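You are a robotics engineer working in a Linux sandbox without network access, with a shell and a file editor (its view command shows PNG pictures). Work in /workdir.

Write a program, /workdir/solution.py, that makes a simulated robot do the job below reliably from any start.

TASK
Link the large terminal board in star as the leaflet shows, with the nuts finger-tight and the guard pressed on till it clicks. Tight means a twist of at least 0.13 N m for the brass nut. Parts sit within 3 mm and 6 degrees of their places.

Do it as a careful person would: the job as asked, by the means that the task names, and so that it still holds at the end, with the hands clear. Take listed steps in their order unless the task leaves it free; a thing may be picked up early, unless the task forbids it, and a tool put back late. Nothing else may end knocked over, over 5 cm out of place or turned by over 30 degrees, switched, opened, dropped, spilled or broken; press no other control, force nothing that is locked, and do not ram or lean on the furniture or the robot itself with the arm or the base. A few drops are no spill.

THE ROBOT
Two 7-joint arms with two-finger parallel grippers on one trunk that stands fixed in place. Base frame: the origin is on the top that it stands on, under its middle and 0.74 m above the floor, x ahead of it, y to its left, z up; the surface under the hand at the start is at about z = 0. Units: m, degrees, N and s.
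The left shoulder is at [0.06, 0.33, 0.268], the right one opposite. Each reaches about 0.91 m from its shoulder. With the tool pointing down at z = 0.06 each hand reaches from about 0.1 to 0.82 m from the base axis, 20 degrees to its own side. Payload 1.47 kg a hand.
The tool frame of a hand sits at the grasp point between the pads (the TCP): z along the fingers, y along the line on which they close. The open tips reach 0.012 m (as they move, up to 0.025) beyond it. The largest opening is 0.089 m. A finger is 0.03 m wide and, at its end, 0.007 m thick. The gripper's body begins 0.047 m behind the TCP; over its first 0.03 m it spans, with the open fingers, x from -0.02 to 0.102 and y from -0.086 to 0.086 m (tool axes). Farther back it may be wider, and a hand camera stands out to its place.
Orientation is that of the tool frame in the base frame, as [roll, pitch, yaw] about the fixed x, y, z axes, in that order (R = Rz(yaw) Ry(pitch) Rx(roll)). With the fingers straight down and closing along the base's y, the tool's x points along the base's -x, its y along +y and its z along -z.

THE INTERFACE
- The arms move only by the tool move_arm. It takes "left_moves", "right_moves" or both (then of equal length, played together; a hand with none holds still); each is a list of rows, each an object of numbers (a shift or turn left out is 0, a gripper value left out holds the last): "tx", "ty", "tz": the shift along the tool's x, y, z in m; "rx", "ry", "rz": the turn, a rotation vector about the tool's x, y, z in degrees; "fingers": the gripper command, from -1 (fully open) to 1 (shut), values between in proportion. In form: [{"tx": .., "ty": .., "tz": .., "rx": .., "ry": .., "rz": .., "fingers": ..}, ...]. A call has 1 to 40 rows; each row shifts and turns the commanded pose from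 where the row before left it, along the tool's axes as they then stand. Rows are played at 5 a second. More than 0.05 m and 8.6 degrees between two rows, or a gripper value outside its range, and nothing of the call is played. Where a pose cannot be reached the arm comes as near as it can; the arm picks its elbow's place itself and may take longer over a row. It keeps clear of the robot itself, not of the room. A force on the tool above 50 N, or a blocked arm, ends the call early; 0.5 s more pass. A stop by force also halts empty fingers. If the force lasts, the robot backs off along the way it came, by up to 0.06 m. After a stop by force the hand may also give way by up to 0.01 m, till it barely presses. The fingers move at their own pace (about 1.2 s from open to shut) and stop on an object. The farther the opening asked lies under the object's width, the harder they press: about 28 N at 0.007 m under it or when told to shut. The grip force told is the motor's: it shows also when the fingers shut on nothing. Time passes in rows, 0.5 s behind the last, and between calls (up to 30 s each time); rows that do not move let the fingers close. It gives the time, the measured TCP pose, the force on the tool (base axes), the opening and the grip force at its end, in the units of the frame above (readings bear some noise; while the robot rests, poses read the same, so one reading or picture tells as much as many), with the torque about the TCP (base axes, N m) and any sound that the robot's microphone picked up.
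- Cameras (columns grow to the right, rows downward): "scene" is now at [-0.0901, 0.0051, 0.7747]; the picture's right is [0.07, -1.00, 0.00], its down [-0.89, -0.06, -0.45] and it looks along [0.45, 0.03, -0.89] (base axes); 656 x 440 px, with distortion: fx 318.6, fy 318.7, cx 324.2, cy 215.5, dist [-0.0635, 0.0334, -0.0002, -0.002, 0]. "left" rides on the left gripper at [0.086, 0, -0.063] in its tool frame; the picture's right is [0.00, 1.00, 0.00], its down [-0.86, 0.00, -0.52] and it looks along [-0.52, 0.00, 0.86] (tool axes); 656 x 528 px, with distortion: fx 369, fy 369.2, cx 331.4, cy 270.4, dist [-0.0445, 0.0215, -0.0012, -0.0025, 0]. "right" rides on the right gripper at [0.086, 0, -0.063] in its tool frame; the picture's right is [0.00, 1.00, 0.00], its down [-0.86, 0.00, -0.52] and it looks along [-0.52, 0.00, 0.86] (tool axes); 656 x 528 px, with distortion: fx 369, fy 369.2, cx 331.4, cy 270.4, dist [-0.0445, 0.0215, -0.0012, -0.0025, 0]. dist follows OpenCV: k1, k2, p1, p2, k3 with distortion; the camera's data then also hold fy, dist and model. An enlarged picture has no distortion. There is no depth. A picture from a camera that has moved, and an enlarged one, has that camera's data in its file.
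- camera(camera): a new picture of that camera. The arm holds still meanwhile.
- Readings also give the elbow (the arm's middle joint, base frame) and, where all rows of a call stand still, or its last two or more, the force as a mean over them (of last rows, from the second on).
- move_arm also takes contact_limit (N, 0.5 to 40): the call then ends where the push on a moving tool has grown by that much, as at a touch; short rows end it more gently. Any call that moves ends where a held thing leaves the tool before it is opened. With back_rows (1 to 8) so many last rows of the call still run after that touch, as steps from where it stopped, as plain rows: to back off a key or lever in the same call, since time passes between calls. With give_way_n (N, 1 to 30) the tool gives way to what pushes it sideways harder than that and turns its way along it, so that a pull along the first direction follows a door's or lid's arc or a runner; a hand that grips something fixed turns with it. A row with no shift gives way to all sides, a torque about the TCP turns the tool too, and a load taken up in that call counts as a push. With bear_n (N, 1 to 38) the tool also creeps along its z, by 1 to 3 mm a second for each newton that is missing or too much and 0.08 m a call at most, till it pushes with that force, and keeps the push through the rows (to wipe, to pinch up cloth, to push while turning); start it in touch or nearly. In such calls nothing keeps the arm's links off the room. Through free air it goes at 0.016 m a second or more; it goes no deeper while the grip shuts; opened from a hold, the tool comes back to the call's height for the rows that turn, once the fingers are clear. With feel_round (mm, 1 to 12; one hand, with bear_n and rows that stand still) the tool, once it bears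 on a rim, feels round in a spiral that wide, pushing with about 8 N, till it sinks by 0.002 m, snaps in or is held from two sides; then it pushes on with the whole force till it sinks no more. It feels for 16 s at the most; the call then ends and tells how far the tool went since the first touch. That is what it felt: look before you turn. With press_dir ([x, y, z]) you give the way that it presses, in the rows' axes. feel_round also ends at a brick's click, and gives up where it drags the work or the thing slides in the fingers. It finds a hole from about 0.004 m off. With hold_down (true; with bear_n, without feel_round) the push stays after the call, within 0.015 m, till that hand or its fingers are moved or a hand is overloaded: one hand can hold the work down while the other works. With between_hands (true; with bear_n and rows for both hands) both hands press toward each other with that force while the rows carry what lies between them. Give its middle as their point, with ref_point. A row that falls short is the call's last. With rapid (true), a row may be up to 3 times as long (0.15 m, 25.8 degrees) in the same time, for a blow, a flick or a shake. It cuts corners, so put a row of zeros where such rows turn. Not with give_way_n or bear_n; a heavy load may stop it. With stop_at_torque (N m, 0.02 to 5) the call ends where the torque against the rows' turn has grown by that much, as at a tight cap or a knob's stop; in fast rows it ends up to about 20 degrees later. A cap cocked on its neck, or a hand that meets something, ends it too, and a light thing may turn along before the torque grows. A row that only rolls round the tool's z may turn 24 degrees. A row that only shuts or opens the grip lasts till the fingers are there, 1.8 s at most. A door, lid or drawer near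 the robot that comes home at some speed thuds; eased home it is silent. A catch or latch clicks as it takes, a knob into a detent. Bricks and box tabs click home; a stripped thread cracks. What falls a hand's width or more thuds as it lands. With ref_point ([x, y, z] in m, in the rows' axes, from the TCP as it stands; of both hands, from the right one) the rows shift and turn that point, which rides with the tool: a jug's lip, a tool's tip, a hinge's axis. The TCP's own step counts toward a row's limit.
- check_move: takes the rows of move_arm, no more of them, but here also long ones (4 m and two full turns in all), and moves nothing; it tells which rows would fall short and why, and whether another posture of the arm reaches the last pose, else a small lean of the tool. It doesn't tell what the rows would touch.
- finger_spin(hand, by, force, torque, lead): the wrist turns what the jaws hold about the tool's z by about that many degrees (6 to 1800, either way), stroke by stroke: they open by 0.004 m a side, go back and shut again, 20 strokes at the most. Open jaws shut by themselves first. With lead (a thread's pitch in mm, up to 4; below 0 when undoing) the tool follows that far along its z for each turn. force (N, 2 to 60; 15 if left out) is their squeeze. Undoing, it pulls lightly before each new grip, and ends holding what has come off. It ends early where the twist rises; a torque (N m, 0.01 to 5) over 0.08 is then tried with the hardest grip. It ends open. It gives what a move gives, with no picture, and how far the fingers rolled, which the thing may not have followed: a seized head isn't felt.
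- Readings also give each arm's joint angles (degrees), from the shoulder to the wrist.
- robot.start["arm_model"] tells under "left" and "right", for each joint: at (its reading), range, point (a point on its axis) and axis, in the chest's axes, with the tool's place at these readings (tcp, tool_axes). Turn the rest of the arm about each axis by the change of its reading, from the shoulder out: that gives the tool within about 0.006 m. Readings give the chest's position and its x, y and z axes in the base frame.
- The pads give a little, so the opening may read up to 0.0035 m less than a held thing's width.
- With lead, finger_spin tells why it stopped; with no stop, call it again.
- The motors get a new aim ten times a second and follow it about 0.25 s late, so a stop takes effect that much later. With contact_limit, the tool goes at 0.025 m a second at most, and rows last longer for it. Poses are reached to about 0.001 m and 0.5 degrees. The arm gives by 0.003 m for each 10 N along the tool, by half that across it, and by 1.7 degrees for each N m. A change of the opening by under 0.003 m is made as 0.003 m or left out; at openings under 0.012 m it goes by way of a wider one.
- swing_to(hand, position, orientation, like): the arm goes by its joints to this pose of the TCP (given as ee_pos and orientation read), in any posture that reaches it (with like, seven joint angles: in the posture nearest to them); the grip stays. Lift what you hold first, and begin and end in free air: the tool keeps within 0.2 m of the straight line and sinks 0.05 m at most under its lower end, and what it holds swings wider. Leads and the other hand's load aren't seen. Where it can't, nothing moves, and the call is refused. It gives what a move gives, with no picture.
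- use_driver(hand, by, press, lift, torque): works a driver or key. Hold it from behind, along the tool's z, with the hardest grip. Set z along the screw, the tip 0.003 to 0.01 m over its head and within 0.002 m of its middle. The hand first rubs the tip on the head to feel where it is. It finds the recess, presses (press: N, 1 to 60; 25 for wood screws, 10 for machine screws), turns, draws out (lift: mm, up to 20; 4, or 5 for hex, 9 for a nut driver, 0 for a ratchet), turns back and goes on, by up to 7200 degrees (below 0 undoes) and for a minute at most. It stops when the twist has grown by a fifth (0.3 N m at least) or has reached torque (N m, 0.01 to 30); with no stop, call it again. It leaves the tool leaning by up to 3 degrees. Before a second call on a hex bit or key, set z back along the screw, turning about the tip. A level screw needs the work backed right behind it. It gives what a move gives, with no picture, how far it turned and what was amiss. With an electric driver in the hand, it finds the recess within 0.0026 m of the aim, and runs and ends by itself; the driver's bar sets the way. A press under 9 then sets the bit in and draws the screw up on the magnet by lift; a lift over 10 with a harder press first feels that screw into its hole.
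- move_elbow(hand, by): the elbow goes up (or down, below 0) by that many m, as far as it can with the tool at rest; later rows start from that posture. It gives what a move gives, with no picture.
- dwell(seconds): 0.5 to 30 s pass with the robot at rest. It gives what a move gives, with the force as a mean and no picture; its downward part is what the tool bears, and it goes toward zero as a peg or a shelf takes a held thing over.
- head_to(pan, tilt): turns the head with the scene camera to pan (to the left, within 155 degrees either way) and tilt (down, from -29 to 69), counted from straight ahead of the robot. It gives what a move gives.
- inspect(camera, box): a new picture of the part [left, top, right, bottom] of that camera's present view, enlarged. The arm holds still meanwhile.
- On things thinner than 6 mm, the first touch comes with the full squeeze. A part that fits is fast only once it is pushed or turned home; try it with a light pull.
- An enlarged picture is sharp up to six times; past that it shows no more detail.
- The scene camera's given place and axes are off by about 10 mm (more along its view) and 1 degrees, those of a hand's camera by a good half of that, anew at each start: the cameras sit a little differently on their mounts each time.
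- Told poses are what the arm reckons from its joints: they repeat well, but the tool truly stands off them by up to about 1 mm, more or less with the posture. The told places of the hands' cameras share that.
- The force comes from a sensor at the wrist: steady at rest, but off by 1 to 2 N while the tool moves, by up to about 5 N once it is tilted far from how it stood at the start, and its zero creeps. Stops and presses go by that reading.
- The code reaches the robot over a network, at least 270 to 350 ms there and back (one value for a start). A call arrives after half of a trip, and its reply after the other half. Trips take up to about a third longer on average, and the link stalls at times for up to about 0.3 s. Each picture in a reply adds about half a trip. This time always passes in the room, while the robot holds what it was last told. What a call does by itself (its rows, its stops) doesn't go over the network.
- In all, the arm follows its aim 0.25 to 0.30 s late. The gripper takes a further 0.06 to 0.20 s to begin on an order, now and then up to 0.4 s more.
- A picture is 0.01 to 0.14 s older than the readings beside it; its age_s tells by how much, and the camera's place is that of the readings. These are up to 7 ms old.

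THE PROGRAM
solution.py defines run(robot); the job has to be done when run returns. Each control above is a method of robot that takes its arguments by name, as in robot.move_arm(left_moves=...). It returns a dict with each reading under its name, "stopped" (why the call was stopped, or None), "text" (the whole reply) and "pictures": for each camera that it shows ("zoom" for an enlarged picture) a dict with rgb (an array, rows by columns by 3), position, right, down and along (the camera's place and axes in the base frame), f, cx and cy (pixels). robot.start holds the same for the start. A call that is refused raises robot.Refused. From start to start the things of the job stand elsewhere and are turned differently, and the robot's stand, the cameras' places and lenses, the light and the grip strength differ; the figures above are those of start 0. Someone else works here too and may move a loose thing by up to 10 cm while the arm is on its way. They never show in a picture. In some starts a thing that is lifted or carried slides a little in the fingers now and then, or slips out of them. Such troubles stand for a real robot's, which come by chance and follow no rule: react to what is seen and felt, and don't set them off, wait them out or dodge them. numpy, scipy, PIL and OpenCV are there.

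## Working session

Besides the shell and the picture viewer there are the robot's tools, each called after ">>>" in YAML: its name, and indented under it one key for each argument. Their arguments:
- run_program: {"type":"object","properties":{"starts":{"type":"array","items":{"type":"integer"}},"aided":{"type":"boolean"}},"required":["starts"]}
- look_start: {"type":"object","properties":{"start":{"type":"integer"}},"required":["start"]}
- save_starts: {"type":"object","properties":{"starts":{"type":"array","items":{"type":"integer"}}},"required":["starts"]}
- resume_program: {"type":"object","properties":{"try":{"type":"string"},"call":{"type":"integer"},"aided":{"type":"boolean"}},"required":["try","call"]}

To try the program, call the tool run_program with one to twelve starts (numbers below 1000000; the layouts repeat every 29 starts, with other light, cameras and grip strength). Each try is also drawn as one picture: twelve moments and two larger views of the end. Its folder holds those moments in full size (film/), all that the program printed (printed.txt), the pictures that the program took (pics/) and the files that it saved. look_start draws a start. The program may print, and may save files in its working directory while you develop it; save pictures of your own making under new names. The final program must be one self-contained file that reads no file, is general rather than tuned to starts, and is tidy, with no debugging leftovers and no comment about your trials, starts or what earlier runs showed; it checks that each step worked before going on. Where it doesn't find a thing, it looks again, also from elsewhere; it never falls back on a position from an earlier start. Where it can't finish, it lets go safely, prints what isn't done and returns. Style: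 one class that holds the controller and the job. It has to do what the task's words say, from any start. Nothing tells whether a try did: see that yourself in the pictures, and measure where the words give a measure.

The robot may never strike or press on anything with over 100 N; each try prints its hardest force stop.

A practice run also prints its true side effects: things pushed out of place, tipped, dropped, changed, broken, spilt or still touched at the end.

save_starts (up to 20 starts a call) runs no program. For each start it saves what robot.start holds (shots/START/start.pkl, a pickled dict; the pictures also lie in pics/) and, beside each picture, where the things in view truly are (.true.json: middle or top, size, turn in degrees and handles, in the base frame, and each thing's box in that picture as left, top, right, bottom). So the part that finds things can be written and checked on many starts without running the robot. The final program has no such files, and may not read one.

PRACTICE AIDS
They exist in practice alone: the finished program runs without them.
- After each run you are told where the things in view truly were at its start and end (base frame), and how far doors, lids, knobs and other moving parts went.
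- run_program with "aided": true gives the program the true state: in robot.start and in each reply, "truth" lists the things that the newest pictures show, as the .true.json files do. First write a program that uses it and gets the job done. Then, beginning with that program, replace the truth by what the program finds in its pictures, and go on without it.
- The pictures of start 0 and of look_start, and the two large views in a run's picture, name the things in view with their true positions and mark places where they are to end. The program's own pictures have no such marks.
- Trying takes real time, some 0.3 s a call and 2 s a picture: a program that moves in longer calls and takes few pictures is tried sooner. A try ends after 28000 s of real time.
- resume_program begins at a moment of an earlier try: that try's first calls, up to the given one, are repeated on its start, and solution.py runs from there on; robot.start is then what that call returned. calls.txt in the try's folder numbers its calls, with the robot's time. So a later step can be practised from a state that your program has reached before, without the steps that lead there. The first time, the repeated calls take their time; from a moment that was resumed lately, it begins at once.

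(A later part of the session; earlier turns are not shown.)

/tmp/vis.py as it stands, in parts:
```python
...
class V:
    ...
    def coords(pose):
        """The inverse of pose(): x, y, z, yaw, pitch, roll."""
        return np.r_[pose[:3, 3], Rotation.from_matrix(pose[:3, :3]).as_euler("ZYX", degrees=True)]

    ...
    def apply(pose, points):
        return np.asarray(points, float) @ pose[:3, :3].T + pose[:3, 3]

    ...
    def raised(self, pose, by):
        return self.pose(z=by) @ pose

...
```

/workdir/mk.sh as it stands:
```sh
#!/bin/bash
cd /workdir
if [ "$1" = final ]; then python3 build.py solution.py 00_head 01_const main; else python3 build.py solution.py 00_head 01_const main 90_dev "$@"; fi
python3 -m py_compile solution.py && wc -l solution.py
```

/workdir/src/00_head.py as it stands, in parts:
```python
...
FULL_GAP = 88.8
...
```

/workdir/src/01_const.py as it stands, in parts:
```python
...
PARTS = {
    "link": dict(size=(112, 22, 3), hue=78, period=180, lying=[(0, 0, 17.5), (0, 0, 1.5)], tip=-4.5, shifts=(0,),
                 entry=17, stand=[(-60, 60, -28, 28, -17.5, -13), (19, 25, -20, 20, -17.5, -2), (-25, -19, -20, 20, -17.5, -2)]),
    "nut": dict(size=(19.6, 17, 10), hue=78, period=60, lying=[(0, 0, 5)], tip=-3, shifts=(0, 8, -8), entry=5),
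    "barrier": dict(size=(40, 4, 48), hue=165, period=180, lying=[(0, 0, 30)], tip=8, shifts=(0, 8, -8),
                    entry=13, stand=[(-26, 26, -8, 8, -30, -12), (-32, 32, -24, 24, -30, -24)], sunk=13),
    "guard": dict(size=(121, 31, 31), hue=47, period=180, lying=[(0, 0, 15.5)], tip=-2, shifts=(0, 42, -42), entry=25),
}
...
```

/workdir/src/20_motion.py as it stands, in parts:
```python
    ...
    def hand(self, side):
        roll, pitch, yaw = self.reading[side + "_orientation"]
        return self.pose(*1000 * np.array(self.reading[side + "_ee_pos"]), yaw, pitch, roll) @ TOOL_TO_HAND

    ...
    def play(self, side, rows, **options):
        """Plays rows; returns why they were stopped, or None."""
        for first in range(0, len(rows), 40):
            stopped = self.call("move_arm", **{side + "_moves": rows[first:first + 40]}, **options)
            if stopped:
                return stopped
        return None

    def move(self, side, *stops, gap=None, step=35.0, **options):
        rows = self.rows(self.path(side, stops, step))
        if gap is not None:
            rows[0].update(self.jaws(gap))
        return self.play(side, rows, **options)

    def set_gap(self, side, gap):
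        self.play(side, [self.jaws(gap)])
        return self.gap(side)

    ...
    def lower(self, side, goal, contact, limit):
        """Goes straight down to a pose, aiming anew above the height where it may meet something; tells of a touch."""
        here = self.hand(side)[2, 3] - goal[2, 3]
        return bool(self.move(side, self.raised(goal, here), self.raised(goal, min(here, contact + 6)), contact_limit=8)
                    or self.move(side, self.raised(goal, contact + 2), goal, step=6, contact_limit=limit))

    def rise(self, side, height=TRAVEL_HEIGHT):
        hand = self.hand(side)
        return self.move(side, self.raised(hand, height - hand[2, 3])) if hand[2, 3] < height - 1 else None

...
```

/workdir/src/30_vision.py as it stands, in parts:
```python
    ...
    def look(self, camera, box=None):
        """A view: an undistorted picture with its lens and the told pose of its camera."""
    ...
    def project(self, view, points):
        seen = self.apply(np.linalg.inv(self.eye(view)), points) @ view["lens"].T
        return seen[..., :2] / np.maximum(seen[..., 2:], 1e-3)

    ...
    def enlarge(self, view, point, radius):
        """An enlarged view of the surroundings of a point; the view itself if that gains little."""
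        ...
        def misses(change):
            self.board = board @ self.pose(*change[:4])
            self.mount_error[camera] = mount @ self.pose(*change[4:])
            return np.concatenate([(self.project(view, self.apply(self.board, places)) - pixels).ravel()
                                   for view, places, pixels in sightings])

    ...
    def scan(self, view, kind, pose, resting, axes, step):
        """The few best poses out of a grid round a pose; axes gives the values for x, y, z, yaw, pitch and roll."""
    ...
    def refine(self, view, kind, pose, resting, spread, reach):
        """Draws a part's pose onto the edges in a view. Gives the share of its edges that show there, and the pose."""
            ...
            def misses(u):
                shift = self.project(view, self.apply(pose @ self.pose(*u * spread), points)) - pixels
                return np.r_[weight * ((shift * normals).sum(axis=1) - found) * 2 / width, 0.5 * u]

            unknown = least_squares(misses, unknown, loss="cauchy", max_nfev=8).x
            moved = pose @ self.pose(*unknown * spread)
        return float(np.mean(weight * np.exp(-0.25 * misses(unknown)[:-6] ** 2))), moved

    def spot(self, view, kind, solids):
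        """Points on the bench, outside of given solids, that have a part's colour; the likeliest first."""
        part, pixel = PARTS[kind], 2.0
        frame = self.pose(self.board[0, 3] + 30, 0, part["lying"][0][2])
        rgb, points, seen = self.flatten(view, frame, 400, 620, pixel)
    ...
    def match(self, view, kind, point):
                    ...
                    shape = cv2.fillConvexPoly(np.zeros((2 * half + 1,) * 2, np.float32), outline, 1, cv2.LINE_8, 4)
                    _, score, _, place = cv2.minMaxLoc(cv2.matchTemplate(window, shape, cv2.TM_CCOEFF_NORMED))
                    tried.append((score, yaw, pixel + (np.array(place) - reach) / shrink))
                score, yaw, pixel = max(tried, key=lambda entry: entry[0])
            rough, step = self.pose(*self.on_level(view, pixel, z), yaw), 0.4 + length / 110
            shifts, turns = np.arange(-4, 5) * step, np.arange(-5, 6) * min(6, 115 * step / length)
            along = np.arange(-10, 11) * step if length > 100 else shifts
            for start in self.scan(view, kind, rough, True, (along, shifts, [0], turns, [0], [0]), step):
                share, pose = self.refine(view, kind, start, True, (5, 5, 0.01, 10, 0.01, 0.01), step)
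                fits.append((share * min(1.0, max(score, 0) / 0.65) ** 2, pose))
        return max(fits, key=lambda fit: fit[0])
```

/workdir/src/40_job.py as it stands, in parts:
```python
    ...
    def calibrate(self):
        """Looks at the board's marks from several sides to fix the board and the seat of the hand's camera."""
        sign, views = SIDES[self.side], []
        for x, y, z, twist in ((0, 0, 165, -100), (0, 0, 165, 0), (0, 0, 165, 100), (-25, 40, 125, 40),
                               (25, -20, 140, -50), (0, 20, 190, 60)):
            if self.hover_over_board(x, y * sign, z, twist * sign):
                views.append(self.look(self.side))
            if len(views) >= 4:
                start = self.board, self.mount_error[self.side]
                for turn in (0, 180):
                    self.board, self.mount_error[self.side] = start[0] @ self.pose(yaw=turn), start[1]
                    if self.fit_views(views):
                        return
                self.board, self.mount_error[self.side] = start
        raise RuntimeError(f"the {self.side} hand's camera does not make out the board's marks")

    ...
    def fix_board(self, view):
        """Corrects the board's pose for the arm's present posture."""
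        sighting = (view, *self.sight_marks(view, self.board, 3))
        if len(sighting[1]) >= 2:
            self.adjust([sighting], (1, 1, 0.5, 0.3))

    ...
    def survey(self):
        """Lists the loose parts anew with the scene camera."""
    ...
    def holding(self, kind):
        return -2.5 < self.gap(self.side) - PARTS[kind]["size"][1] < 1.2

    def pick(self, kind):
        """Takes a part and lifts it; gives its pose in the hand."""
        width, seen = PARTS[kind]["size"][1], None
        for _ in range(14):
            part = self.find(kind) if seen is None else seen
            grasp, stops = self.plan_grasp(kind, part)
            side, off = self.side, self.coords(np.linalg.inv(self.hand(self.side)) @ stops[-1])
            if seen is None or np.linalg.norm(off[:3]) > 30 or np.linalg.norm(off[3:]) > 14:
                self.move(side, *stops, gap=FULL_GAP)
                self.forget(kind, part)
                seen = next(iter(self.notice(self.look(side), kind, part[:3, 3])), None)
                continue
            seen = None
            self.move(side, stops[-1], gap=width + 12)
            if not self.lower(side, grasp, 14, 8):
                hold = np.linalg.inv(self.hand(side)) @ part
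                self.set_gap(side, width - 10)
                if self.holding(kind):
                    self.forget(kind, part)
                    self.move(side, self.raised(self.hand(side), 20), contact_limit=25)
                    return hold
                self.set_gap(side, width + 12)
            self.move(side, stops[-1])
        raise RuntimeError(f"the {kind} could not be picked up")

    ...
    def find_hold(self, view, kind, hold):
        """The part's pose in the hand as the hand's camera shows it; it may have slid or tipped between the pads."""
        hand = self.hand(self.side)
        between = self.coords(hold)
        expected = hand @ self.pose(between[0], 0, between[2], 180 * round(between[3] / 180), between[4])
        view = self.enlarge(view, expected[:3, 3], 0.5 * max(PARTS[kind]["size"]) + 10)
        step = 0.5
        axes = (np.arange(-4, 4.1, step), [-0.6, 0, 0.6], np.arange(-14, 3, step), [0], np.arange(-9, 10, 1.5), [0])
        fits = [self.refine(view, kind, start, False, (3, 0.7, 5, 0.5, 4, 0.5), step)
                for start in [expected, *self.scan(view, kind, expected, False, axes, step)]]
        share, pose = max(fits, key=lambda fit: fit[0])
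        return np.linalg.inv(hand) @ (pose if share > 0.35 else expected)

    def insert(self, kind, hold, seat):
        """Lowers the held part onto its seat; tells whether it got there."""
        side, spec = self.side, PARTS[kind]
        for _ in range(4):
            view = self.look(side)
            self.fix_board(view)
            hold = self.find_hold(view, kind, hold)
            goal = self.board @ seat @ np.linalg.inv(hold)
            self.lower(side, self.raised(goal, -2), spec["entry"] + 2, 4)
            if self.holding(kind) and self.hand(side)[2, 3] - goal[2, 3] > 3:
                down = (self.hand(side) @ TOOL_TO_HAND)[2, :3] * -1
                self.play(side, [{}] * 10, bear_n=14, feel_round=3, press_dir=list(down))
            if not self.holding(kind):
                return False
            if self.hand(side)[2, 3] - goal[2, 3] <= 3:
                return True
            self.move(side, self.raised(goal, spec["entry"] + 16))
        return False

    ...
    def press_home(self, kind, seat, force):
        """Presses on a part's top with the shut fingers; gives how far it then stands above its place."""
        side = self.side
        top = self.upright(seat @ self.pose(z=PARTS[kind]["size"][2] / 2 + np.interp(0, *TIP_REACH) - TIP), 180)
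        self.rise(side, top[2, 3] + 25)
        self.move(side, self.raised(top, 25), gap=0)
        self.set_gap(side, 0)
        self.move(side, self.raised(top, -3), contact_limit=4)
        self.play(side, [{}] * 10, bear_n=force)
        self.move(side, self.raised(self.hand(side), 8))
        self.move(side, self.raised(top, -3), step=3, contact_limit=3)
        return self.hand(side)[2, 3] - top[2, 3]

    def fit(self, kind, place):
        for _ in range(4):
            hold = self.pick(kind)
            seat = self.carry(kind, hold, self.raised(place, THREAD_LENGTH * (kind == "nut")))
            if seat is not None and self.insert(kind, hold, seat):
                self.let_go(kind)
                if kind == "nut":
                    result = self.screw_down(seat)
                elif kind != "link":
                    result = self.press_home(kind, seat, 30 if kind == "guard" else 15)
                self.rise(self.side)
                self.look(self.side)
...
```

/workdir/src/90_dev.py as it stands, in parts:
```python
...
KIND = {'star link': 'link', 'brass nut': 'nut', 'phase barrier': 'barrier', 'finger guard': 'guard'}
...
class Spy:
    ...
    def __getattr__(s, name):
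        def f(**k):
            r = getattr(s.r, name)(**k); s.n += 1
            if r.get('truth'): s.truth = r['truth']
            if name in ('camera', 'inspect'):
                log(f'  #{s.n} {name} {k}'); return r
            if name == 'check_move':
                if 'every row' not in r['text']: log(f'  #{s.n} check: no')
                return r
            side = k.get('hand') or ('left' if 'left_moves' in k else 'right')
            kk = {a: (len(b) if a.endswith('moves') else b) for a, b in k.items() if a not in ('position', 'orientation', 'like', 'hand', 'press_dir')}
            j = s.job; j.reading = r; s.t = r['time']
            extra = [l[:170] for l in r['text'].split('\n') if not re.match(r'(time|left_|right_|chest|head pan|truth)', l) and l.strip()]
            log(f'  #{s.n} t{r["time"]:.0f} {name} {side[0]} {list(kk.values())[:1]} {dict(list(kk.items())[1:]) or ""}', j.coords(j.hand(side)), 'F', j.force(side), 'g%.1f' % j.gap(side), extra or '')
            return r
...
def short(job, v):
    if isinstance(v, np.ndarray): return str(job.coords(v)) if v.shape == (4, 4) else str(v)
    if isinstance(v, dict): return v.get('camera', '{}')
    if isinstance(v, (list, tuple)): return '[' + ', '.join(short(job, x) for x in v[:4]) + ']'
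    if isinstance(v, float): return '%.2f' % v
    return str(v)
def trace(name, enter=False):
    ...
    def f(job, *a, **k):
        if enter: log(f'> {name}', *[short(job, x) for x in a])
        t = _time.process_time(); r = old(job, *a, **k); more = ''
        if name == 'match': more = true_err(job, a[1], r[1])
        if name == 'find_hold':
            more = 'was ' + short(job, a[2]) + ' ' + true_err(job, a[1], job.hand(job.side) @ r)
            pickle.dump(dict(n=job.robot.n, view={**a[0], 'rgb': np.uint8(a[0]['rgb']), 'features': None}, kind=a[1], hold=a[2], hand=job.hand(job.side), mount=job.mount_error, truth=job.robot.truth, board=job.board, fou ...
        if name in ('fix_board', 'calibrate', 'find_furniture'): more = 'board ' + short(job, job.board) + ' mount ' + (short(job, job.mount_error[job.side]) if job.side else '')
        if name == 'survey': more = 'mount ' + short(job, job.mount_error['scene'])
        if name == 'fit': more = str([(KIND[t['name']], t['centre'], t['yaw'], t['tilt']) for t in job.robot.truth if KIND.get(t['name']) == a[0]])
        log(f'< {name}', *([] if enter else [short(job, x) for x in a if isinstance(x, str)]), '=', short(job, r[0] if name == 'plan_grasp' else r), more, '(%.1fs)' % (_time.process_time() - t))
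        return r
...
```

```bash
cd /workdir && cut -c1-230 runs/012_start1/log.txt | sed -n '28,150p'
```

```text
  #32 t65 move_arm r [15]  [359.9  -0.3 165.1 127.6   0.3   0. ] F [ 0.2  0.  -0.1] g88.8 ["right joints allow a turn about the tool's z of: [70.0, -270.0]"]
  #33 camera {'camera': 'right'}
  #35 t69 move_arm r [10]  [ 334.6  -40.3  125.2 -173.5   -0.1   -0.2] F [0.1 0.1 0. ] g88.8 ["right joints allow a turn about the tool's z of: [130.0, -210.0]"]
  #36 camera {'camera': 'right'}
< fit_views = True  (0.5s)
< calibrate = None board [359.4   0.5   0.   -0.1   0.    0. ] mount [ 1.9 -2.  -4.5 -0.2 -0.2 -0.1] (0.6s)
> fit link [22.5  0.  45.5 90.   0.   0. ]
> pick link
> survey
  #37 t72 move_arm r [7]  [ 333.8  -41.5  359.4 -173.6   -0.1   -0.2] F [ 0.1 -0.1 -0.3] g88.8 ["right joints allow a turn about the tool's z of: [140.0, -220.0]"]
  #38 t74 move_arm r [3]  [ 280.7  -98.2  359.6 -173.6   -0.1   -0.2] F [ 0.2  0.1 -0.1] g88.8 ["right joints allow a turn about the tool's z of: [190.0, -290.0]"]
  #39 t78 swing_to r []  [ 158.4 -728.   360.   103.9    0.2   -0.1] F [ 0.   0.1 -0.1] g88.8 
  #40 camera {'camera': 'scene'}
  #41 inspect {'camera': 'scene', 'box': [270, 180, 379, 253]}
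  #42 inspect {'camera': 'scene', 'box': [305, 212, 415, 286]}
< match guard = [0.83, [ 218.8 -116.3   15.5   97.5   -0.     0. ]] err [-0.2  0.7 -0.5] yaw -0.5 tilt 0 (0.2s)
  #43 inspect {'camera': 'scene', 'box': [201, 178, 311, 251]}
< match link = [0.87, [339.8 210.7  17.5  -0.2  -0.3   0. ]] err [-0.2  0.7 -0.5] yaw -0.2 tilt 0 (0.6s)
  #44 inspect {'camera': 'scene', 'box': [349, 186, 458, 260]}
< match barrier = [0.91, [ 293.6 -257.7   30.    -0.7   -0.     0. ]] err [-1.4  0.3  0. ] yaw -0.7 tilt 0 (0.2s)
  #45 inspect {'camera': 'scene', 'box': [331, 186, 441, 260]}
< match barrier = [0.92, [ 293.8 -201.6   30.    -0.6   -0.     0. ]] err [-1.2  0.4  0. ] yaw -0.6 tilt 0 (0.2s)
  #46 inspect {'camera': 'scene', 'box': [150, 182, 259, 255]}
< match nut = [0.82, [328.1 379.5   5.    7.4  -0.    0. ]] err [ 0.1  1.5 -0. ] yaw -1.6 tilt 0 (0.2s)
  #47 inspect {'camera': 'scene', 'box': [224, 142, 333, 215]}
< match nut = [0.76, [488.9 150.6   5.    9.   -0.    0. ]] err [-0.1  0.6  0. ] yaw 0.0 tilt 0 (0.2s)
  #48 inspect {'camera': 'scene', 'box': [246, 234, 356, 307]}
< match nut = [0.68, [153.5  57.9   5.   25.5  -0.    0. ]] err [-0.5  0.9 -0. ] yaw 3.5 tilt 0 (0.2s)
< survey = None mount [ 2.6 -5.6  0.1  0.3  0.6 -1.4] (2.3s)
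  #49 t88 swing_to l []  [340.5 199.1 359.6 155.   -0.1  -0.2] F [0. 0. 0.] g88.8 
< plan_grasp link = [339.7 210.7  38.  179.8   0.3  -0. ]  (0.1s)
  #51 t91 move_arm l [9]  [339.9 209.7 113.5 179.8   0.4   0.2] F [-0.1 -0.1 -0.4] g88.8 ["left joints allow a turn about the tool's z of: [240.0, -200.0]"]
  #52 camera {'camera': 'left'}
< match link = [0.91, [339.8 209.5  17.5  -0.2   0.4   0. ]] err [-0.2 -0.5 -0.5] yaw -0.2 tilt 0 (0.6s)
< plan_grasp link = [339.9 209.5  38.  179.8  -0.4  -0. ]  (0.1s)
  #54 t94 move_arm l [1]  [340.4 209.4 112.6 179.8  -0.6   0.2] F [0.2 0.  0. ] g33.6 ["left joints allow a turn about the tool's z of: [240.0, -200.0]"]
  #55 t97 move_arm l [3] {'contact_limit': 8} [339.6 209.9  58.4 179.8  -0.1  -0.3] F [ 0.3 -0.1  0.1] g33.6 ["left joints allow a turn about the tool's z of: [210.0, -160.0]"]
  #56 t98 move_arm l [4] {'contact_limit': 8} [339.8 208.9  37.7 179.8  -0.6   0.2] F [ 0.1 -0.1  0.2] g33.6 ["left joints allow a turn about the tool's z of: [200.0, -160.0]"]
  #57 t100 move_arm l [1]  [339.7 208.9  37.8 179.8  -0.6   0.2] F [ 0.2 -0.1  0.2] g22.0 ["left joints allow a turn about the tool's z of: [200.0, -160.0]"]
  #58 t102 move_arm l [1] {'contact_limit': 25} [340.1 209.3  58.6 179.8  -0.5   0.2] F [ 0.1 -0.1 -0.7] g22.0 ["left joints allow a turn about the tool's z of: [240.0, -160.0]"]
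< pick = [  -0.2   -0.7  -20.2 -180.    -0.2    0.2]  (3.0s)
> carry link [  -0.2   -0.7  -20.2 -180.    -0.2    0.2] [22.5  0.  45.5 90.   0.   0. ]
  #60 t106 move_arm l [16]  [381.1   0.3 149.2  90.1  -0.3   0.2] F [ 0.3  0.1 -0.6] g22.0 ["left joints allow a turn about the tool's z of: [130.0, -220.0]"]
  #61 t109 move_arm l [2] {'contact_limit': 5} [381.6   0.6  98.2  89.7  -0.3   0.2] F [ 0.1 -0.2 -0.6] g22.0 ["left joints allow a turn about the tool's z of: [130.0, -220.0]"]
< carry = [ 22.5   0.   45.5 -90.    0.    0. ]  (0.0s)
> insert link [  -0.2   -0.7  -20.2 -180.    -0.2    0.2] [ 22.5   0.   45.5 -90.    0.    0. ]
  #62 camera {'camera': 'left'}
< fix_board = None board [359.9  -0.3  -0.2  -0.2   0.    0. ] mount [ 2.1 -1.  10.4  0.1  0.2 -0.7] (0.0s)
< find_hold link = [ -1.3   0.4 -20.  179.8  -0.7   0.1] was [  -0.2   -0.7  -20.2 -180.    -0.2    0.2] err [ 0.1 -0.6  0.2] yaw -0.5 tilt 0 (1.4s)
  #63 t112 move_arm l [2] {'contact_limit': 8} [383.1   0.6  88.6  89.7  -0.3   0.2] F [ 0.  -0.2 -0.9] g22.0 ["left joints allow a turn about the tool's z of: [140.0, -220.0]"]
  #64 t115 move_arm l [5] {'contact_limit': 4} [383.1   0.3  65.9  90.2  -0.8   0.2] F [ 0.1 -0.3  0.1] g22.0 ["left joints allow a turn about the tool's z of: [170.0, -260.0]", "stopped in row 5 (left hand): the force on the tool
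< insert = True  (1.5s)
  #65 t116 move_arm l [1]  [383.    0.3  65.9  90.2  -0.8   0.2] F [ 0.  -0.4  0.1] g31.2 ["left joints allow a turn about the tool's z of: [170.0, -260.0]"]
  #66 t117 move_arm l [3]  [381.9   1.1 150.7  90.2  -0.8   0.1] F [ 0.2 -0.3 -0.1] g31.2 ["left joints allow a turn about the tool's z of: [130.0, -220.0]"]
  #67 camera {'camera': 'left'}
< fit = None [('link', [0.383, 0.0, 0.046], -90.0, 0)] (4.6s)
> fit nut [22.5 45.  52.   0.   0.   0. ]
> pick nut
< plan_grasp nut = [488.9 150.6  27.  129.    0.   -0. ]  (0.7s)
  #69 t122 move_arm l [9]  [489.7 150.2 101.3 129.   -0.1  -0.1] F [ 0.3 -0.3  0.2] g88.4 ["left joints allow a turn about the tool's z of: [150.0, -210.0]"]
  #70 camera {'camera': 'left'}
  #71 inspect {'camera': 'left', 'box': [268, 213, 382, 305]}
< match nut = [0.90, [488.7 149.9   5.    8.7  -0.   -0. ]] err [-0.3 -0.1 -0. ] yaw -0.3 tilt 0 (0.2s)
< plan_grasp nut = [488.7 149.9  27.  128.7   0.   -0. ]  (0.7s)
  #73 t126 move_arm l [1]  [488.6 150.  102.2 129.   -0.1  -0.1] F [ 0.2 -0.1 -0.1] g29.2 ["left joints allow a turn about the tool's z of: [150.0, -210.0]"]
  #74 t129 move_arm l [3] {'contact_limit': 8} [488.7 150.   47.3 128.5   0.3   0.2] F [ 0.3 -0.1  0. ] g29.2 ["left joints allow a turn about the tool's z of: [190.0, -240.0]"]
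  #75 t131 move_arm l [4] {'contact_limit': 8} [488.8 149.4  26.1 128.5  -0.1  -0.1] F [ 0.1 -0.2 -0.1] g29.2 ["left joints allow a turn about the tool's z of: [190.0, -240.0]"]
  #76 t133 move_arm l [1]  [488.9 149.3  26.4 128.7  -0.1  -0.1] F [ 0.1 -0.2  0.2] g16.8 ["left joints allow a turn about the tool's z of: [190.0, -240.0]"]
  #77 t134 move_arm l [1] {'contact_limit': 25} [488.3 149.5  46.7 128.7   0.   -0.1] F [ 0.  -0.1 -0.4] g16.8 ["left joints allow a turn about the tool's z of: [190.0, -240.0]"]
< pick = [   0.4   -0.1  -21.1 -119.8    0.    -0.1]  (1.8s)
> carry nut [   0.4   -0.1  -21.1 -119.8    0.    -0.1] [22.5 45.  61.   0.   0.   0. ]
  #79 t137 move_arm l [9]  [382.9  44.4 149.8 119.8  -0.1   0.2] F [ 0.2 -0.1 -0.2] g16.8 ["left joints allow a turn about the tool's z of: [150.0, -190.0]"]
  #80 t140 move_arm l [2] {'contact_limit': 5} [382.7  44.2 102.8 119.2   0.1  -0.3] F [ 0.   0.  -0.1] g16.8 ["left joints allow a turn about the tool's z of: [160.0, -190.0]"]
< carry = [22.5 45.  61.   0.   0.   0. ]  (0.0s)
> insert nut [   0.4   -0.1  -21.1 -119.8    0.    -0.1] [22.5 45.  61.   0.   0.   0. ]
  #81 camera {'camera': 'left'}
< fix_board = None board [359.7  -0.5   0.   -0.2   0.    0. ] mount [ 2.1 -1.  10.4  0.1  0.2 -0.7] (0.0s)
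  #82 inspect {'camera': 'left', 'box': [236, 306, 405, 442]}
< find_hold nut = [  0.9   0.5 -21.9 179.5   0.4   0. ] was [   0.4   -0.1  -21.1 -119.8    0.    -0.1] err [-1.  -0.2 -0.1] yaw -0.3 tilt 1 (0.8s)
  #83 t144 move_arm l [9] {'contact_limit': 8} [ 383.9   44.7   94.5 -179.5    0.4   -0.3] F [ 0.  -0.1  0. ] g16.8 ["left joints allow a turn about the tool's z of: [220.0, -130.0]"]
  #84 t146 move_arm l [3] {'contact_limit': 4} [ 382.8   45.1   82.7 -179.5    0.4    0.1] F [ 0.6 -0.4  0.3] g16.8 ["left joints allow a turn about the tool's z of: [220.0, -130.0]", "stopped in row 3 (left hand): the force on th
< insert = True  (0.9s)
  #85 t147 move_arm l [1]  [ 382.7   45.1   82.6 -179.5    0.4    0.1] F [ 0.1 -0.1 -0.1] g26.4 ["left joints allow a turn about the tool's z of: [220.0, -130.0]"]
> screw_down [22.5 45.  61.   0.   0.   0. ]
  #86 t148 move_arm l [1]  [ 382.3   44.7   99.9 -179.5    0.4    0.2] F [ 0.2  0.1 -0.2] g26.4 ["left joints allow a turn about the tool's z of: [220.0, -130.0]"]
  #87 t151 move_arm l [8]  [382.5  44.6  99.8 119.6  -0.3  -0.1] F [ 0.  -0.2  0. ] g26.4 ["left joints allow a turn about the tool's z of: [160.0, -190.0]"]
  #88 t152 move_arm l [1] {'contact_limit': 5} [382.7  44.7  83.8 119.7   0.1   0.2] F [ 0.  -0.2  0. ] g26.4 ["left joints allow a turn about the tool's z of: [160.0, -190.0]"]
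  #89 t216 finger_spin l [1080] {'lead': 1.5, 'torque': 0.2} [382.8  45.   79.4 -20.1   0.7   0.4] F [ 0.  -0.3 -0.1] g26.4 ['fingers rolled: 1040.0', 'strokes: 7']
  #90 t276 finger_spin l [1080] {'lead': 1.5, 'torque': 0.2} [382.7  44.7  75.1 -20.7   0.5   1.1] F [-0.2  0.  -0.1] g26.4 ['fingers rolled: 900.0', 'strokes: 6']
  #91 t309 finger_spin l [1080] {'lead': 1.5, 'torque': 0.2} [382.7  44.6  74.6 103.5  -0.8  -0.1] F [ 0.  -0.1  0. ] g26.4 ['fingers rolled: 223.0', 'strokes: 4', 'stopped: the twist at the wrist rose to the torque asked for']
< screw_down = True  (0.2s)
  #92 t311 move_arm l [3]  [382.2  44.8 149.8 103.5  -0.8  -0.1] F [-0.2 -0.2 -0.2] g26.4 ["left joints allow a turn about the tool's z of: [140.0, -210.0]"]
  #93 camera {'camera': 'left'}
< fit = None [('nut', [0.328, 0.378, 0.005], -171.0, 0), ('nut', [0.154, 0.057, 0.005], 142.0, 0), ('nut', [0.383, 0.045, 0.052], -77.0, 0)] (3.0s)
> fit nut [22.5  0.  52.   0.   0.   0. ]
> pick nut
< plan_grasp nut = [153.5  57.9  27.   85.5  -0.   -0. ]  (0.6s)
  #95 t316 move_arm l [10]  [153.2  58.4 102.3  85.6  -0.1   0.2] F [-0.1  0.1  0.1] g88.8 ["left joints allow a turn about the tool's z of: [200.0, -250.0]"]
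  #96 camera {'camera': 'left'}
  #97 inspect {'camera': 'left', 'box': [266, 206, 381, 299]}
< match nut = [0.93, [153.9  56.5   5.   22.1   0.   -0. ]] err [-0.1 -0.5 -0. ] yaw 0.1 tilt 0 (0.2s)
< plan_grasp nut = [153.9  56.5  27.   82.1   0.   -0. ]  (0.7s)
  #99 t320 move_arm l [1]  [154.3  55.7 102.1  82.    0.   -0.2] F [0.1 0.  0. ] g29.6 ["left joints allow a turn about the tool's z of: [190.0, -250.0]"]
  #100 t323 move_arm l [3] {'contact_limit': 8} [154.5  56.5  47.1  82.    0.   -0.2] F [0.  0.  0.1] g29.6 ["left joints allow a turn about the tool's z of: [140.0, -250.0]"]
  #101 t324 move_arm l [4] {'contact_limit': 8} [153.9  56.   27.1  82.    0.    0.3] F [ 0.2  0.  -0.1] g29.6 ["left joints allow a turn about the tool's z of: [140.0, -110.0]"]
  #102 t326 move_arm l [1]  [153.9  56.3  26.9  82.    0.1   0.3] F [ 0.2 -0.1 -0.1] g16.8 ["left joints allow a turn about the tool's z of: [140.0, -110.0]"]
  #103 t328 move_arm l [1] {'contact_limit': 25} [153.4  56.8  46.9  82.    0.1   0.2] F [0.1 0.1 0.1] g16.8 ["left joints allow a turn about the tool's z of: [140.0, -250.0]"]
< pick = [  0.5  -0.1 -22.1 -59.9  -0.3  -0.2]  (1.7s)
> carry nut [  0.5  -0.1 -22.1 -59.9  -0.3  -0.2] [22.5  0.  61.   0.   0.   0. ]
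  #105 t331 move_arm l [11]  [383.   -1.1 149.7 119.7  -0.1   0.4] F [ 0.1 -0.1 -0.4] g16.8 ["left joints allow a turn about the tool's z of: [200.0, -180.0]"]
  #106 t334 move_arm l [2] {'contact_limit': 5} [382.4  -1.4 104.  119.6  -0.1   0.4] F [-0.2 -0.3 -0.1] g16.8 ["left joints allow a turn about the tool's z of: [200.0, -180.0]"]
< carry = [22.5  0.  61.  60.   0.   0. ]  (0.0s)
> insert nut [  0.5  -0.1 -22.1 -59.9  -0.3  -0.2] [22.5  0.  61.  60.   0.   0. ]
  #107 camera {'camera': 'left'}
< fix_board = None board [360.   -0.3   0.1  -0.2   0.    0. ] mount [ 2.1 -1.  10.4  0.1  0.2 -0.7] (0.0s)
  #108 inspect {'camera': 'left', 'box': [237, 304, 405, 439]}
< find_hold nut = [  1.2   0.5 -21.8  -0.4   0.   -0.3] was [  0.5  -0.1 -22.1 -59.9  -0.3  -0.2] err [-0.8  0.4 -0.8] yaw -0.8 tilt 0 (0.9s)
  #109 t338 move_arm l [9] {'contact_limit': 8} [382.6  -1.   94.3  60.6  -0.4  -0. ] F [ 0.   0.  -0.2] g16.8 ["left joints allow a turn about the tool's z of: [140.0, -240.0]"]
  #110 t340 move_arm l [3] {'contact_limit': 4} [382.4  -1.1  85.9  60.1   0.3   0.2] F [-0.1  0.6  0.6] g16.8 ["left joints allow a turn about the tool's z of: [140.0, -250.0]", "stopped in row 3 (left hand): the force on the too
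  #111 t346 move_arm l [10] {'bear_n': 14, 'feel_round': 3} [382.1  -0.6  82.4  60.    0.2   0.2] F [0.5 0.  0.7] g16.8 ["left joints allow a turn about the tool's z of: [140.0, -250.0]", 'the left tool went since the first touch:
< insert = True  (1.0s)
  #112 t347 move_arm l [1]  [382.1  -0.6  82.3  60.    0.2   0.2] F [ 0.1 -0.3 -0.1] g26.4 ["left joints allow a turn about the tool's z of: [140.0, -250.0]"]
> screw_down [22.5  0.  61.  60.   0.   0. ]
```

```bash
cd /workdir && sed -i "s/'(time|left_|right_|chest|head pan|truth)'/'(time|left_|right_|chest|head pan|truth|left joints|right joints)'/" src/90_dev.py && sed -E 's/"(left|right) joints allow[^"]*",? ?//' runs/012_start1/log.txt | cut -c1-330 | sed -n '148p;185,290p' | grep -v "camera {\|inspect {"
```

```text
< insert = True  (1.0s)
  #137 t541 move_arm l [3] {'contact_limit': 4} [382.4 -45.1  83.2 119.9  -0.5   0.1] F [0.3 0.1 0.7] g16.8 ["stopped in row 3 (left hand): the force on the tool changed by as much as was asked; the commanded pose now lies on the row's line, as far along as the tool got"]
< insert = True  (1.2s)
  #138 t542 move_arm l [1]  [382.4 -45.1  83.2 119.9  -0.5   0.1] F [ 0.3 -0.1  0.2] g26.4 []
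> screw_down [ 22.5 -45.   61.  -60.    0.    0. ]
  #139 t543 move_arm l [1] {'contact_limit': 5} [382.6 -45.9  84.5 119.8  -0.1   0.3] F [0.3 0.  0.1] g26.4 []
  #140 t606 finger_spin l [1080] {'lead': 1.5, 'torque': 0.2} [382.8 -45.2  79.8 -60.6  -0.4   0.1] F [ 0.4  0.  -0.1] g26.4 ['fingers rolled: 1080.0', 'strokes: 7']
  #141 t666 finger_spin l [1080] {'lead': 1.5, 'torque': 0.2} [382.2 -44.1  75.8 -61.1  -0.3  -0.5] F [ 0.3  0.2 -0.1] g26.4 ['fingers rolled: 900.0', 'strokes: 6']
  #142 t699 finger_spin l [1080] {'lead': 1.5, 'torque': 0.2} [382.8 -45.1  74.7 101.4   0.4   0.2] F [0.3 0.  0. ] g26.4 ['fingers rolled: 182.0', 'strokes: 4', 'stopped: the twist at the wrist rose to the torque asked for']
< screw_down = True  (0.2s)
  #143 t701 move_arm l [3]  [382.7 -44.2 149.8 101.5   0.5   0.2] F [ 0.3 -0.1 -0.1] g26.4 []
< fit = None [('nut', [0.382, -0.045, 0.052], 102.0, 0), ('nut', [0.382, 0.0, 0.052], 104.0, 0), ('nut', [0.382, 0.045, 0.052], -77.0, 0)] (2.9s)
> fit barrier [-25.   22.5  60.    0.    0.    0. ]
> pick barrier
  #145 t703 move_arm l [7]  [383.2 -44.5 359.4 101.4   0.4   0.3] F [0.  0.4 0. ] g26.4 []
  #146 t705 move_arm l [5]  [268.3  86.7 360.2 101.3   0.3  -0.1] F [ 0.5 -0.1  0.1] g88.8 []
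  #147 t710 swing_to l []  [ 158.7  727.7  360.4 -104.     0.     0.2] F [ 0.5 -0.2 -0.2] g88.8 
  #148 t714 swing_to r []  [ 340.9 -198.8  359.9 -154.9   -0.1    0.3] F [-0.1  0.4  0. ] g88.8 
< plan_grasp barrier = [ 293.8 -201.6   63.   179.4    0.    -0. ]  (0.3s)
  #150 t717 move_arm r [9]  [ 293.6 -201.1  137.8  179.5    0.    -0.2] F [-0.2  0.4  0.1] g88.8 []
< match barrier = [0.87, [ 294.  -201.8   30.    -0.1    0.     0. ]] err [-1.   0.2  0. ] yaw -0.1 tilt 0 (0.2s)
< plan_grasp barrier = [ 294.  -201.8   63.   179.9   -0.    -0. ]  (0.3s)
  #154 t720 move_arm r [1]  [ 293.6 -201.1  138.   179.5    0.1   -0.2] F [-0.2  0.5  0.1] g16.4 []
  #155 t724 move_arm r [3] {'contact_limit': 8} [ 294.3 -201.9   82.9  180.     0.1    0.3] F [-0.1  0.4  0. ] g16.4 []
  #156 t725 move_arm r [4] {'contact_limit': 8} [ 294.3 -201.8   63.2 -179.9   -0.5   -0.2] F [-0.1  0.6  0.1] g16.4 []
  #157 t727 move_arm r [1]  [ 294.3 -201.8   63.3 -179.9   -0.4   -0.2] F [-0.1  0.5  0. ] g4.0 []
  #158 t728 move_arm r [1] {'contact_limit': 25} [ 294.1 -201.7   83.4 -179.9   -0.4   -0.3] F [-0.3  0.5 -0.2] g4.0 []
< pick = [  0.    0.1 -33.2 179.8  -0.5  -0.2]  (0.9s)
> carry barrier [  0.    0.1 -33.2 179.8  -0.5  -0.2] [-25.   22.5  60.    0.    0.    0. ]
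  #160 t732 move_arm r [11]  [ 335.4   22.6  162.1 -179.9   -0.4   -0.3] F [-0.1  0.4  0. ] g4.0 []
  #161 t734 move_arm r [2] {'contact_limit': 5} [ 335.8   21.9  121.8 -179.9   -0.4   -0.2] F [-0.2  0.6  0. ] g4.0 []
< carry = [-25.   22.5  60.    0.    0.    0. ]  (0.0s)
> insert barrier [  0.    0.1 -33.2 179.8  -0.5  -0.2] [-25.   22.5  60.    0.    0.    0. ]
< fix_board = None board [359.3   0.5  -0.1  -0.1   0.    0. ] mount [ 1.9 -2.  -4.5 -0.2 -0.2 -0.1] (0.0s)
< find_hold barrier = [  0.7  -0.9 -35.4 179.1   0.3   0.1] was [  0.    0.1 -33.2 179.8  -0.5  -0.2] err [-1.1  0.9 -0.6] yaw -0.8 tilt 0 (0.5s)
  #164 t737 move_arm r [2] {'contact_limit': 8} [ 334.8   22.   114.5 -179.4    0.1    0.3] F [-0.1  0.5  0. ] g4.0 []
  #165 t739 move_arm r [4] {'contact_limit': 4} [ 334.3   22.5  106.6 -179.4    0.6    0.3] F [-0.7  0.6  0.3] g4.0 ["stopped in row 4 (right hand): the force on the tool changed by as much as was asked; the commanded pose now lies on the row's line, as far along as the tool got"]
  #166 t742 move_arm r [10] {'bear_n': 14, 'feel_round': 3} [334.4  23.1  95.3 180.   -0.1   0.6] F [-0.5  0.5  0.9] g4.0 ['the right tool went since the first touch: [0.0001, -0.0001, -0.0109]', 'stopped in row 10 (right hand): it sank and bears again, or is held from two sides; the commanded pose is now the measured one']
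< insert = True  (0.6s)
  #167 t743 move_arm r [1]  [334.5  23.1  95.3 180.   -0.1   0.5] F [-0.2  0.6  0. ] g12.8 []
> press_home barrier [-25.   22.5  60.    0.    0.    0. ] 15
  #168 t744 move_arm r [2]  [334.2  22.7 133.3 180.   -0.1   0.5] F [0.1 0.7 0.1] g12.8 []
  #169 t746 move_arm r [1]  [334.8  22.9 133.5 180.   -0.1   0. ] F [-0.2  0.5  0. ] g0.0 []
  #170 t747 move_arm r [1]  [334.7  22.9 133.5 180.   -0.1   0. ] F [-0.2  0.5  0. ] g0.0 []
  #171 t749 move_arm r [1] {'contact_limit': 4} [335.   23.4 108.5 180.   -0.1  -0. ] F [-0.3  0.8  0.8] g0.0 ["stopped in row 1 (right hand): the force on the tool changed by as much as was asked; the commanded pose now lies on the row's line, as far along as the tool got"]
  #172 t752 move_arm r [10] {'bear_n': 15} [ 335.4   25.8  107.9 -179.9    0.1   -0.3] F [-2.8  0.  15. ] g0.0 []
  #173 t753 move_arm r [1]  [334.9  23.3 108.3 180.    0.1  -0.3] F [-0.5  0.1  2.7] g0.0 []
  #174 t754 move_arm r [2] {'contact_limit': 3} [334.9  24.  108.1 179.6   0.1   0.2] F [0.1 0.6 1.3] g0.0 ["stopped in row 2 (right hand): the force on the tool changed by as much as was asked; the commanded pose now lies on the row's line, as far along as the tool got"]
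< press_home = -0.12  (0.0s)
  #175 t756 move_arm r [2]  [334.5  23.3 150.1 179.6   0.2   0.1] F [-0.3  0.8  0.2] g0.0 []
< fit = None [('barrier', [0.335, 0.022, 0.06], -90.0, 0), ('barrier', [0.295, -0.258, 0.03], -90.0, 0)] (1.5s)
> fit barrier [-25.  -22.5  60.    0.    0.    0. ]
> pick barrier
< plan_grasp barrier = [ 293.6 -257.7   63.   179.3    0.    -0. ]  (0.1s)
  #178 t761 move_arm r [11]  [ 294.5 -258.7  138.3  179.5   -0.1    0. ] F [-0.1  0.7  0. ] g88.4 []
< match barrier = [0.95, [ 294.2 -257.7   30.     0.1   -0.    -0. ]] err [-0.8  0.3 -0. ] yaw 0.1 tilt 0 (0.2s)
< plan_grasp barrier = [ 294.2 -257.7   63.  -179.9    0.     0. ]  (0.1s)
  #182 t764 move_arm r [1]  [ 294.9 -257.1  138.3 -179.9    0.    -0. ] F [0.  0.7 0. ] g16.0 []
  #183 t767 move_arm r [3] {'contact_limit': 8} [ 293.6 -257.7   82.2 -179.9   -0.1   -0. ] F [-0.1  0.6  0.3] g16.0 []
  #184 t769 move_arm r [4] {'contact_limit': 8} [ 294.2 -257.5   63.  -179.9   -0.1   -0. ] F [0.  0.7 0.2] g16.0 []
  #185 t771 move_arm r [1]  [ 294.2 -257.5   63.  -179.9   -0.1   -0. ] F [-0.1  0.7  0. ] g4.0 []
  #186 t772 move_arm r [1] {'contact_limit': 25} [ 294.  -258.    83.3 -179.9    0.    -0. ] F [-0.2  0.7 -0.3] g4.0 []
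< pick = [ -0.1   0.2 -33.  180.   -0.1  -0. ]  (0.5s)
> carry barrier [ -0.1   0.2 -33.  180.   -0.1  -0. ] [-25.  -22.5  60.    0.    0.    0. ]
  #188 t776 move_arm r [11]  [334.7 -20.8 161.5 179.7   0.    0. ] F [0.1 0.7 0. ] g4.0 []
  #189 t778 move_arm r [2] {'contact_limit': 5} [ 334.3  -23.1  122.4 -179.9   -0.1    0.1] F [0.1 0.8 0. ] g4.0 []
< carry = [-25.  -22.5  60.    0.    0.    0. ]  (0.0s)
> insert barrier [ -0.1   0.2 -33.  180.   -0.1  -0. ] [-25.  -22.5  60.    0.    0.    0. ]
< fix_board = None board [359.1   0.2  -0.3  -0.1   0.    0. ] mount [ 1.9 -2.  -4.5 -0.2 -0.2 -0.1] (0.0s)
< find_hold barrier = [  0.6  -0.7 -33.4 179.2   0.3   0.1] was [ -0.1   0.2 -33.  180.   -0.1  -0. ] err [-1.3  0.5 -1. ] yaw -0.7 tilt 0 (0.5s)
  #192 t781 move_arm r [2] {'contact_limit': 8} [ 334.6  -22.4  112.3 -179.4    0.4    0.1] F [0.1 0.7 0. ] g4.0 []
  #193 t783 move_arm r [4] {'contact_limit': 4} [ 334.1  -22.6  103.6 -179.4    0.3    0.1] F [-0.1  0.7  0. ] g4.0 ["stopped in row 4 (right hand): the force on the tool changed by as much as was asked; the commanded pose now lies on the row's line, as far along as the tool got"]
  #194 t801 move_arm r [10] {'bear_n': 14, 'feel_round': 3} [ 333.3  -23.4   93.  -178.4    1.3   -0.8] F [2.1 0.9 6.7] g4.0 ['the right tool went since the first touch: [-0.0011, -0.0011, 0.0]']
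< insert = True  (0.6s)
  #195 t802 move_arm r [1]  [ 333.2  -23.5   93.  -178.2    1.3   -0.8] F [0.2 0.7 0. ] g12.8 []
> press_home barrier [-25.  -22.5  60.    0.    0.    0. ] 15
  #196 t804 move_arm r [2]  [ 330.9  -24.6  129.1 -178.2    0.9   -0.8] F [0.3 0.8 0. ] g12.8 []
  #197 t805 move_arm r [1]  [ 334.4  -22.9  132.8 -179.7   -0.2    0.2] F [ 0.2  0.7 -0.1] g0.0 []
  #198 t806 move_arm r [1]  [ 334.4  -22.9  132.7 -179.7   -0.2    0.2] F [0.3 0.7 0.2] g0.0 []
  #199 t809 move_arm r [1] {'contact_limit': 4} [334.3 -21.  108.3 179.8   0.1  -0.2] F [0.1 0.6 0.8] g0.0 ["stopped in row 1 (right hand): the force on the tool changed by as much as was asked; the commanded pose now lies on the row's line, as far along as the tool got"]
  #200 t812 move_arm r [10] {'bear_n': 15} [334.7 -19.1 107.7 179.9   0.3  -0.4] F [-3.5 -0.7 16.1] g0.0 []
  #201 t812 move_arm r [1]  [333.9 -21.7 108.1 179.8   0.3  -0.4] F [0.8 0.7 1.1] g0.0 []
  #202 t814 move_arm r [2] {'contact_limit': 3} [334.3 -21.6 108.1 179.9  -0.2   0.1] F [0.6 0.9 0.7] g0.0 ["stopped in row 2 (right hand): the force on the tool changed by as much as was asked; the commanded pose now lies on the row's line, as far along as the tool got"]
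< press_home = 0.07  (0.0s)
  #203 t815 move_arm r [2]  [333.7 -21.7 149.7 179.9  -0.1   0.1] F [ 0.3  0.8 -0.4] g0.0 []
< fit = None [('barrier', [0.335, 0.022, 0.06], -90.0, 0), ('barrier', [0.335, -0.023, 0.06], -90.0, 0)] (1.2s)
> fit guard [22.5  0.  51.5 90.   0.   0. ]
> pick guard
< plan_grasp guard = [ 218.8 -116.3   38.5  -82.5    0.    -0. ]  (0.3s)
  #206 t822 move_arm r [16]  [ 218.6 -115.6  113.6  -82.6   -0.2   -0.1] F [0.4 0.6 0. ] g88.4 []
< match guard = [0.91, [ 219.1 -116.4   15.5   97.5   -0.4    0. ]] err [ 0.1  0.6 -0.5] yaw -0.5 tilt 0 (0.2s)
< plan_grasp guard = [ 219.1 -116.5   38.5  -82.5    0.4   -0. ]  (0.3s)
  #209 t824 move_arm r [1]  [ 218.8 -117.2  113.5  -82.6    0.5   -0. ] F [ 0.3  0.9 -0.2] g42.4 []
  #210 t828 move_arm r [3] {'contact_limit': 8} [ 220.  -116.    58.3  -82.6    0.5   -0. ] F [0.3 0.8 0. ] g42.4 []
  #211 t829 move_arm r [4] {'contact_limit': 8} [ 218.7 -117.1   38.8  -82.1    0.5   -0. ] F [ 0.3  0.9 -0.1] g42.4 []
```

```bash
cd /workdir && python3 - <<'E'
p='src/30_vision.py'; s=open(p).read()
s=s.replace('''                shift = self.project(view, self.apply(pose @ self.pose(*u * spread), points)) - pixels
                return np.r_[weight * ((shift * normals).sum(axis=1) - found) * 2 / width, 0.5 * u]

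            unknown = least_squares(misses, unknown, loss="cauchy", max_nfev=8).x
            moved = pose @ self.pose(*unknown * spread)
        return float(np.mean(weight * np.exp(-0.25 * misses(unknown)[:-6] ** 2))), moved
''','''                shift = self.project(view, self.apply(pose @ self.pose(*u * spread), points)) - pixels
                return weight * ((shift * normals).sum(axis=1) - found) * 2 / width

            def tempered(u):
                miss = misses(u)
                return np.r_[np.sign(miss) * np.sqrt(np.log1p(miss ** 2)), 0.7 * u]

            unknown = least_squares(tempered, unknown, max_nfev=8).x
            moved = pose @ self.pose(*unknown * spread)
        return float(np.mean(weight * np.exp(-0.25 * misses(unknown) ** 2))), moved
''')
s=s.replace("(5, 5, 0.01, 10, 0.01, 0.01)","(5, 5, 0, 10, 0, 0)")
open(p,'w').write(s)
p='src/01_const.py'; s=open(p).read()
s=s.replace("entry=17,","entry=17, push=4,").replace("entry=5)","entry=5, push=4)").replace("entry=13,","entry=13, push=11,").replace("entry=25)","entry=25, push=4)")
open(p,'w').write(s)
p='src/40_job.py'; s=open(p).read()
s=s.replace('''                hold = np.linalg.inv(self.hand(side)) @ part
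''','''                hold = np.linalg.inv(self.hand(side)) @ part
                hold = max((hold @ self.pose(yaw=yaw) for yaw in range(0, 360, PARTS[kind]["period"])), key=lambda h: h[1, 1])
''')
s=s.replace("between[2], 180 * round(between[3] / 180), between[4])","between[2], 0, between[4])")
s=s.replace('spec["entry"] + 2, 4)','spec["entry"] + 2, spec["push"])')
s=s.replace('''        self.move(side, self.raised(top, 25), gap=0)
        self.set_gap(side, 0)
        self.move(side, self.raised(top, -3), contact_limit=4)
        self.play(side, [{}] * 10, bear_n=force)
        self.move(side, self.raised(self.hand(side), 8))
        self.move(side, self.raised(top, -3), step=3, contact_limit=3)
        return self.hand(side)[2, 3] - top[2, 3]
''','''        self.move(side, self.raised(top, 25), gap=0)
        self.set_gap(side, 0)
        self.lower(side, self.raised(top, -3), 4, 3)
        if kind == "guard" or self.hand(side)[2, 3] - top[2, 3] > 1.2:
            self.play(side, [{}] * 10, bear_n=force)
            self.move(side, self.raised(self.hand(side), 12))
            self.lower(side, self.raised(top, -3), 4, 3)
        return self.hand(side)[2, 3] - top[2, 3]

    def sits(self, kind, place):
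        view = self.look(self.side)
        self.fix_board(view)
        pose = self.board @ place
        view = self.enlarge(view, pose[:3, 3], 0.9 * max(PARTS[kind]["size"]) + 4)
        axes = ([0], [0], np.arange(-3, 20, 0.5), range(0, 60, 5) if kind == "nut" else [0], [0], [0])
        share, found = max((self.refine(view, kind, start, True, (0.5, 0.5, 2, 3, 1, 1), 0.5)
                            for start in self.scan(view, kind, pose, True, axes, 0.5)), key=lambda fit: fit[0])
        return share, np.linalg.inv(pose) @ found
''')
s=s.replace('''                self.look(self.side)
                self.fitted.append((kind, place))
                return
            raise RuntimeError("lost")
''','''                self.move(self.side, self.hand(self.side), gap=FULL_GAP)
                self.sits(kind, place)
                self.fitted.append((kind, place))
                return
            if self.holding(kind):
                raise RuntimeError("stuck")
            print("lost", kind, self.coords(self.hand(self.side)))
            self.rise(self.side, 200)
            self.look(self.side)
            self.survey()
''')
open(p,'w').write(s)
p='src/90_dev.py'; s=open(p).read()
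s=s.replace("more = 'mount ' + short(job, job.mount_error['scene'])","more = 'mount ' + short(job, job.mount_error['scene']) + ' TRUTH ' + str([(KIND[t['name']], t['centre'], t['yaw'], t['tilt']) for t in job.robot.scene_truth if t['name'] in KIND])")
s=s.replace("            if name in ('camera', 'inspect'):\n","            if name == 'camera' and k['camera'] == 'scene': s.scene_truth = r.get('truth') or []\n            if name in ('camera', 'inspect'):\n")
open(p,'w').write(s)
E
./mk.sh; cd tmp; python3 t2.py 2>&1 | grep -v "^\[\|left\|right" | awk '{print}' | cut -c1-90 | sed -n '1,200p' | awk 'NR%5==0'
```

```text
989 solution.py
    nutzoom 10 spot [3. 4. 0.] q 0.92 [ 0.75 -0.06  0.  ] -0.1 0.4s
    brass nut 3 spot [0. 3. 0.] q 0.67 [-0.27 -0.03  0.  ] 0.0 0.2s
    star link 2 spot [-6.  6. -0.] q 0.87 [-0.18  0.42 -0.5 ] -0.1 0.5s
    brass nut 6 spot [3. 3. 0.] q 0.66 [0.53 0.65 0.  ] -0.0 0.2s
    star link 1 spot [ 6.  2. -0.] q 0.85 [-0.43 -0.33 -0.5 ] -0.2 0.6s
    phase barrier 2 spot [4. 2. 0.] q 0.50 [-1.2   0.62  0.  ] -0.1 0.2s
    nutzoom 11 spot [-3.  5.  0.] q 0.87 [-1.38  1.11  0.  ] 0.1 0.4s
    finger guard 2 spot [ 5.  5. -0.] q 0.74 [ 0.    1.36 -0.5 ] -0.0 0.3s
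    nutzoom 5 spot [-4.  4.  0.] q 0.86 [-2.2  -0.07  0.  ] 0.1 0.4s
    phase barrier 2 spot [7. 0. 0.] q 0.89 [-0.27  0.8   0.  ] -0.3 0.3s
```

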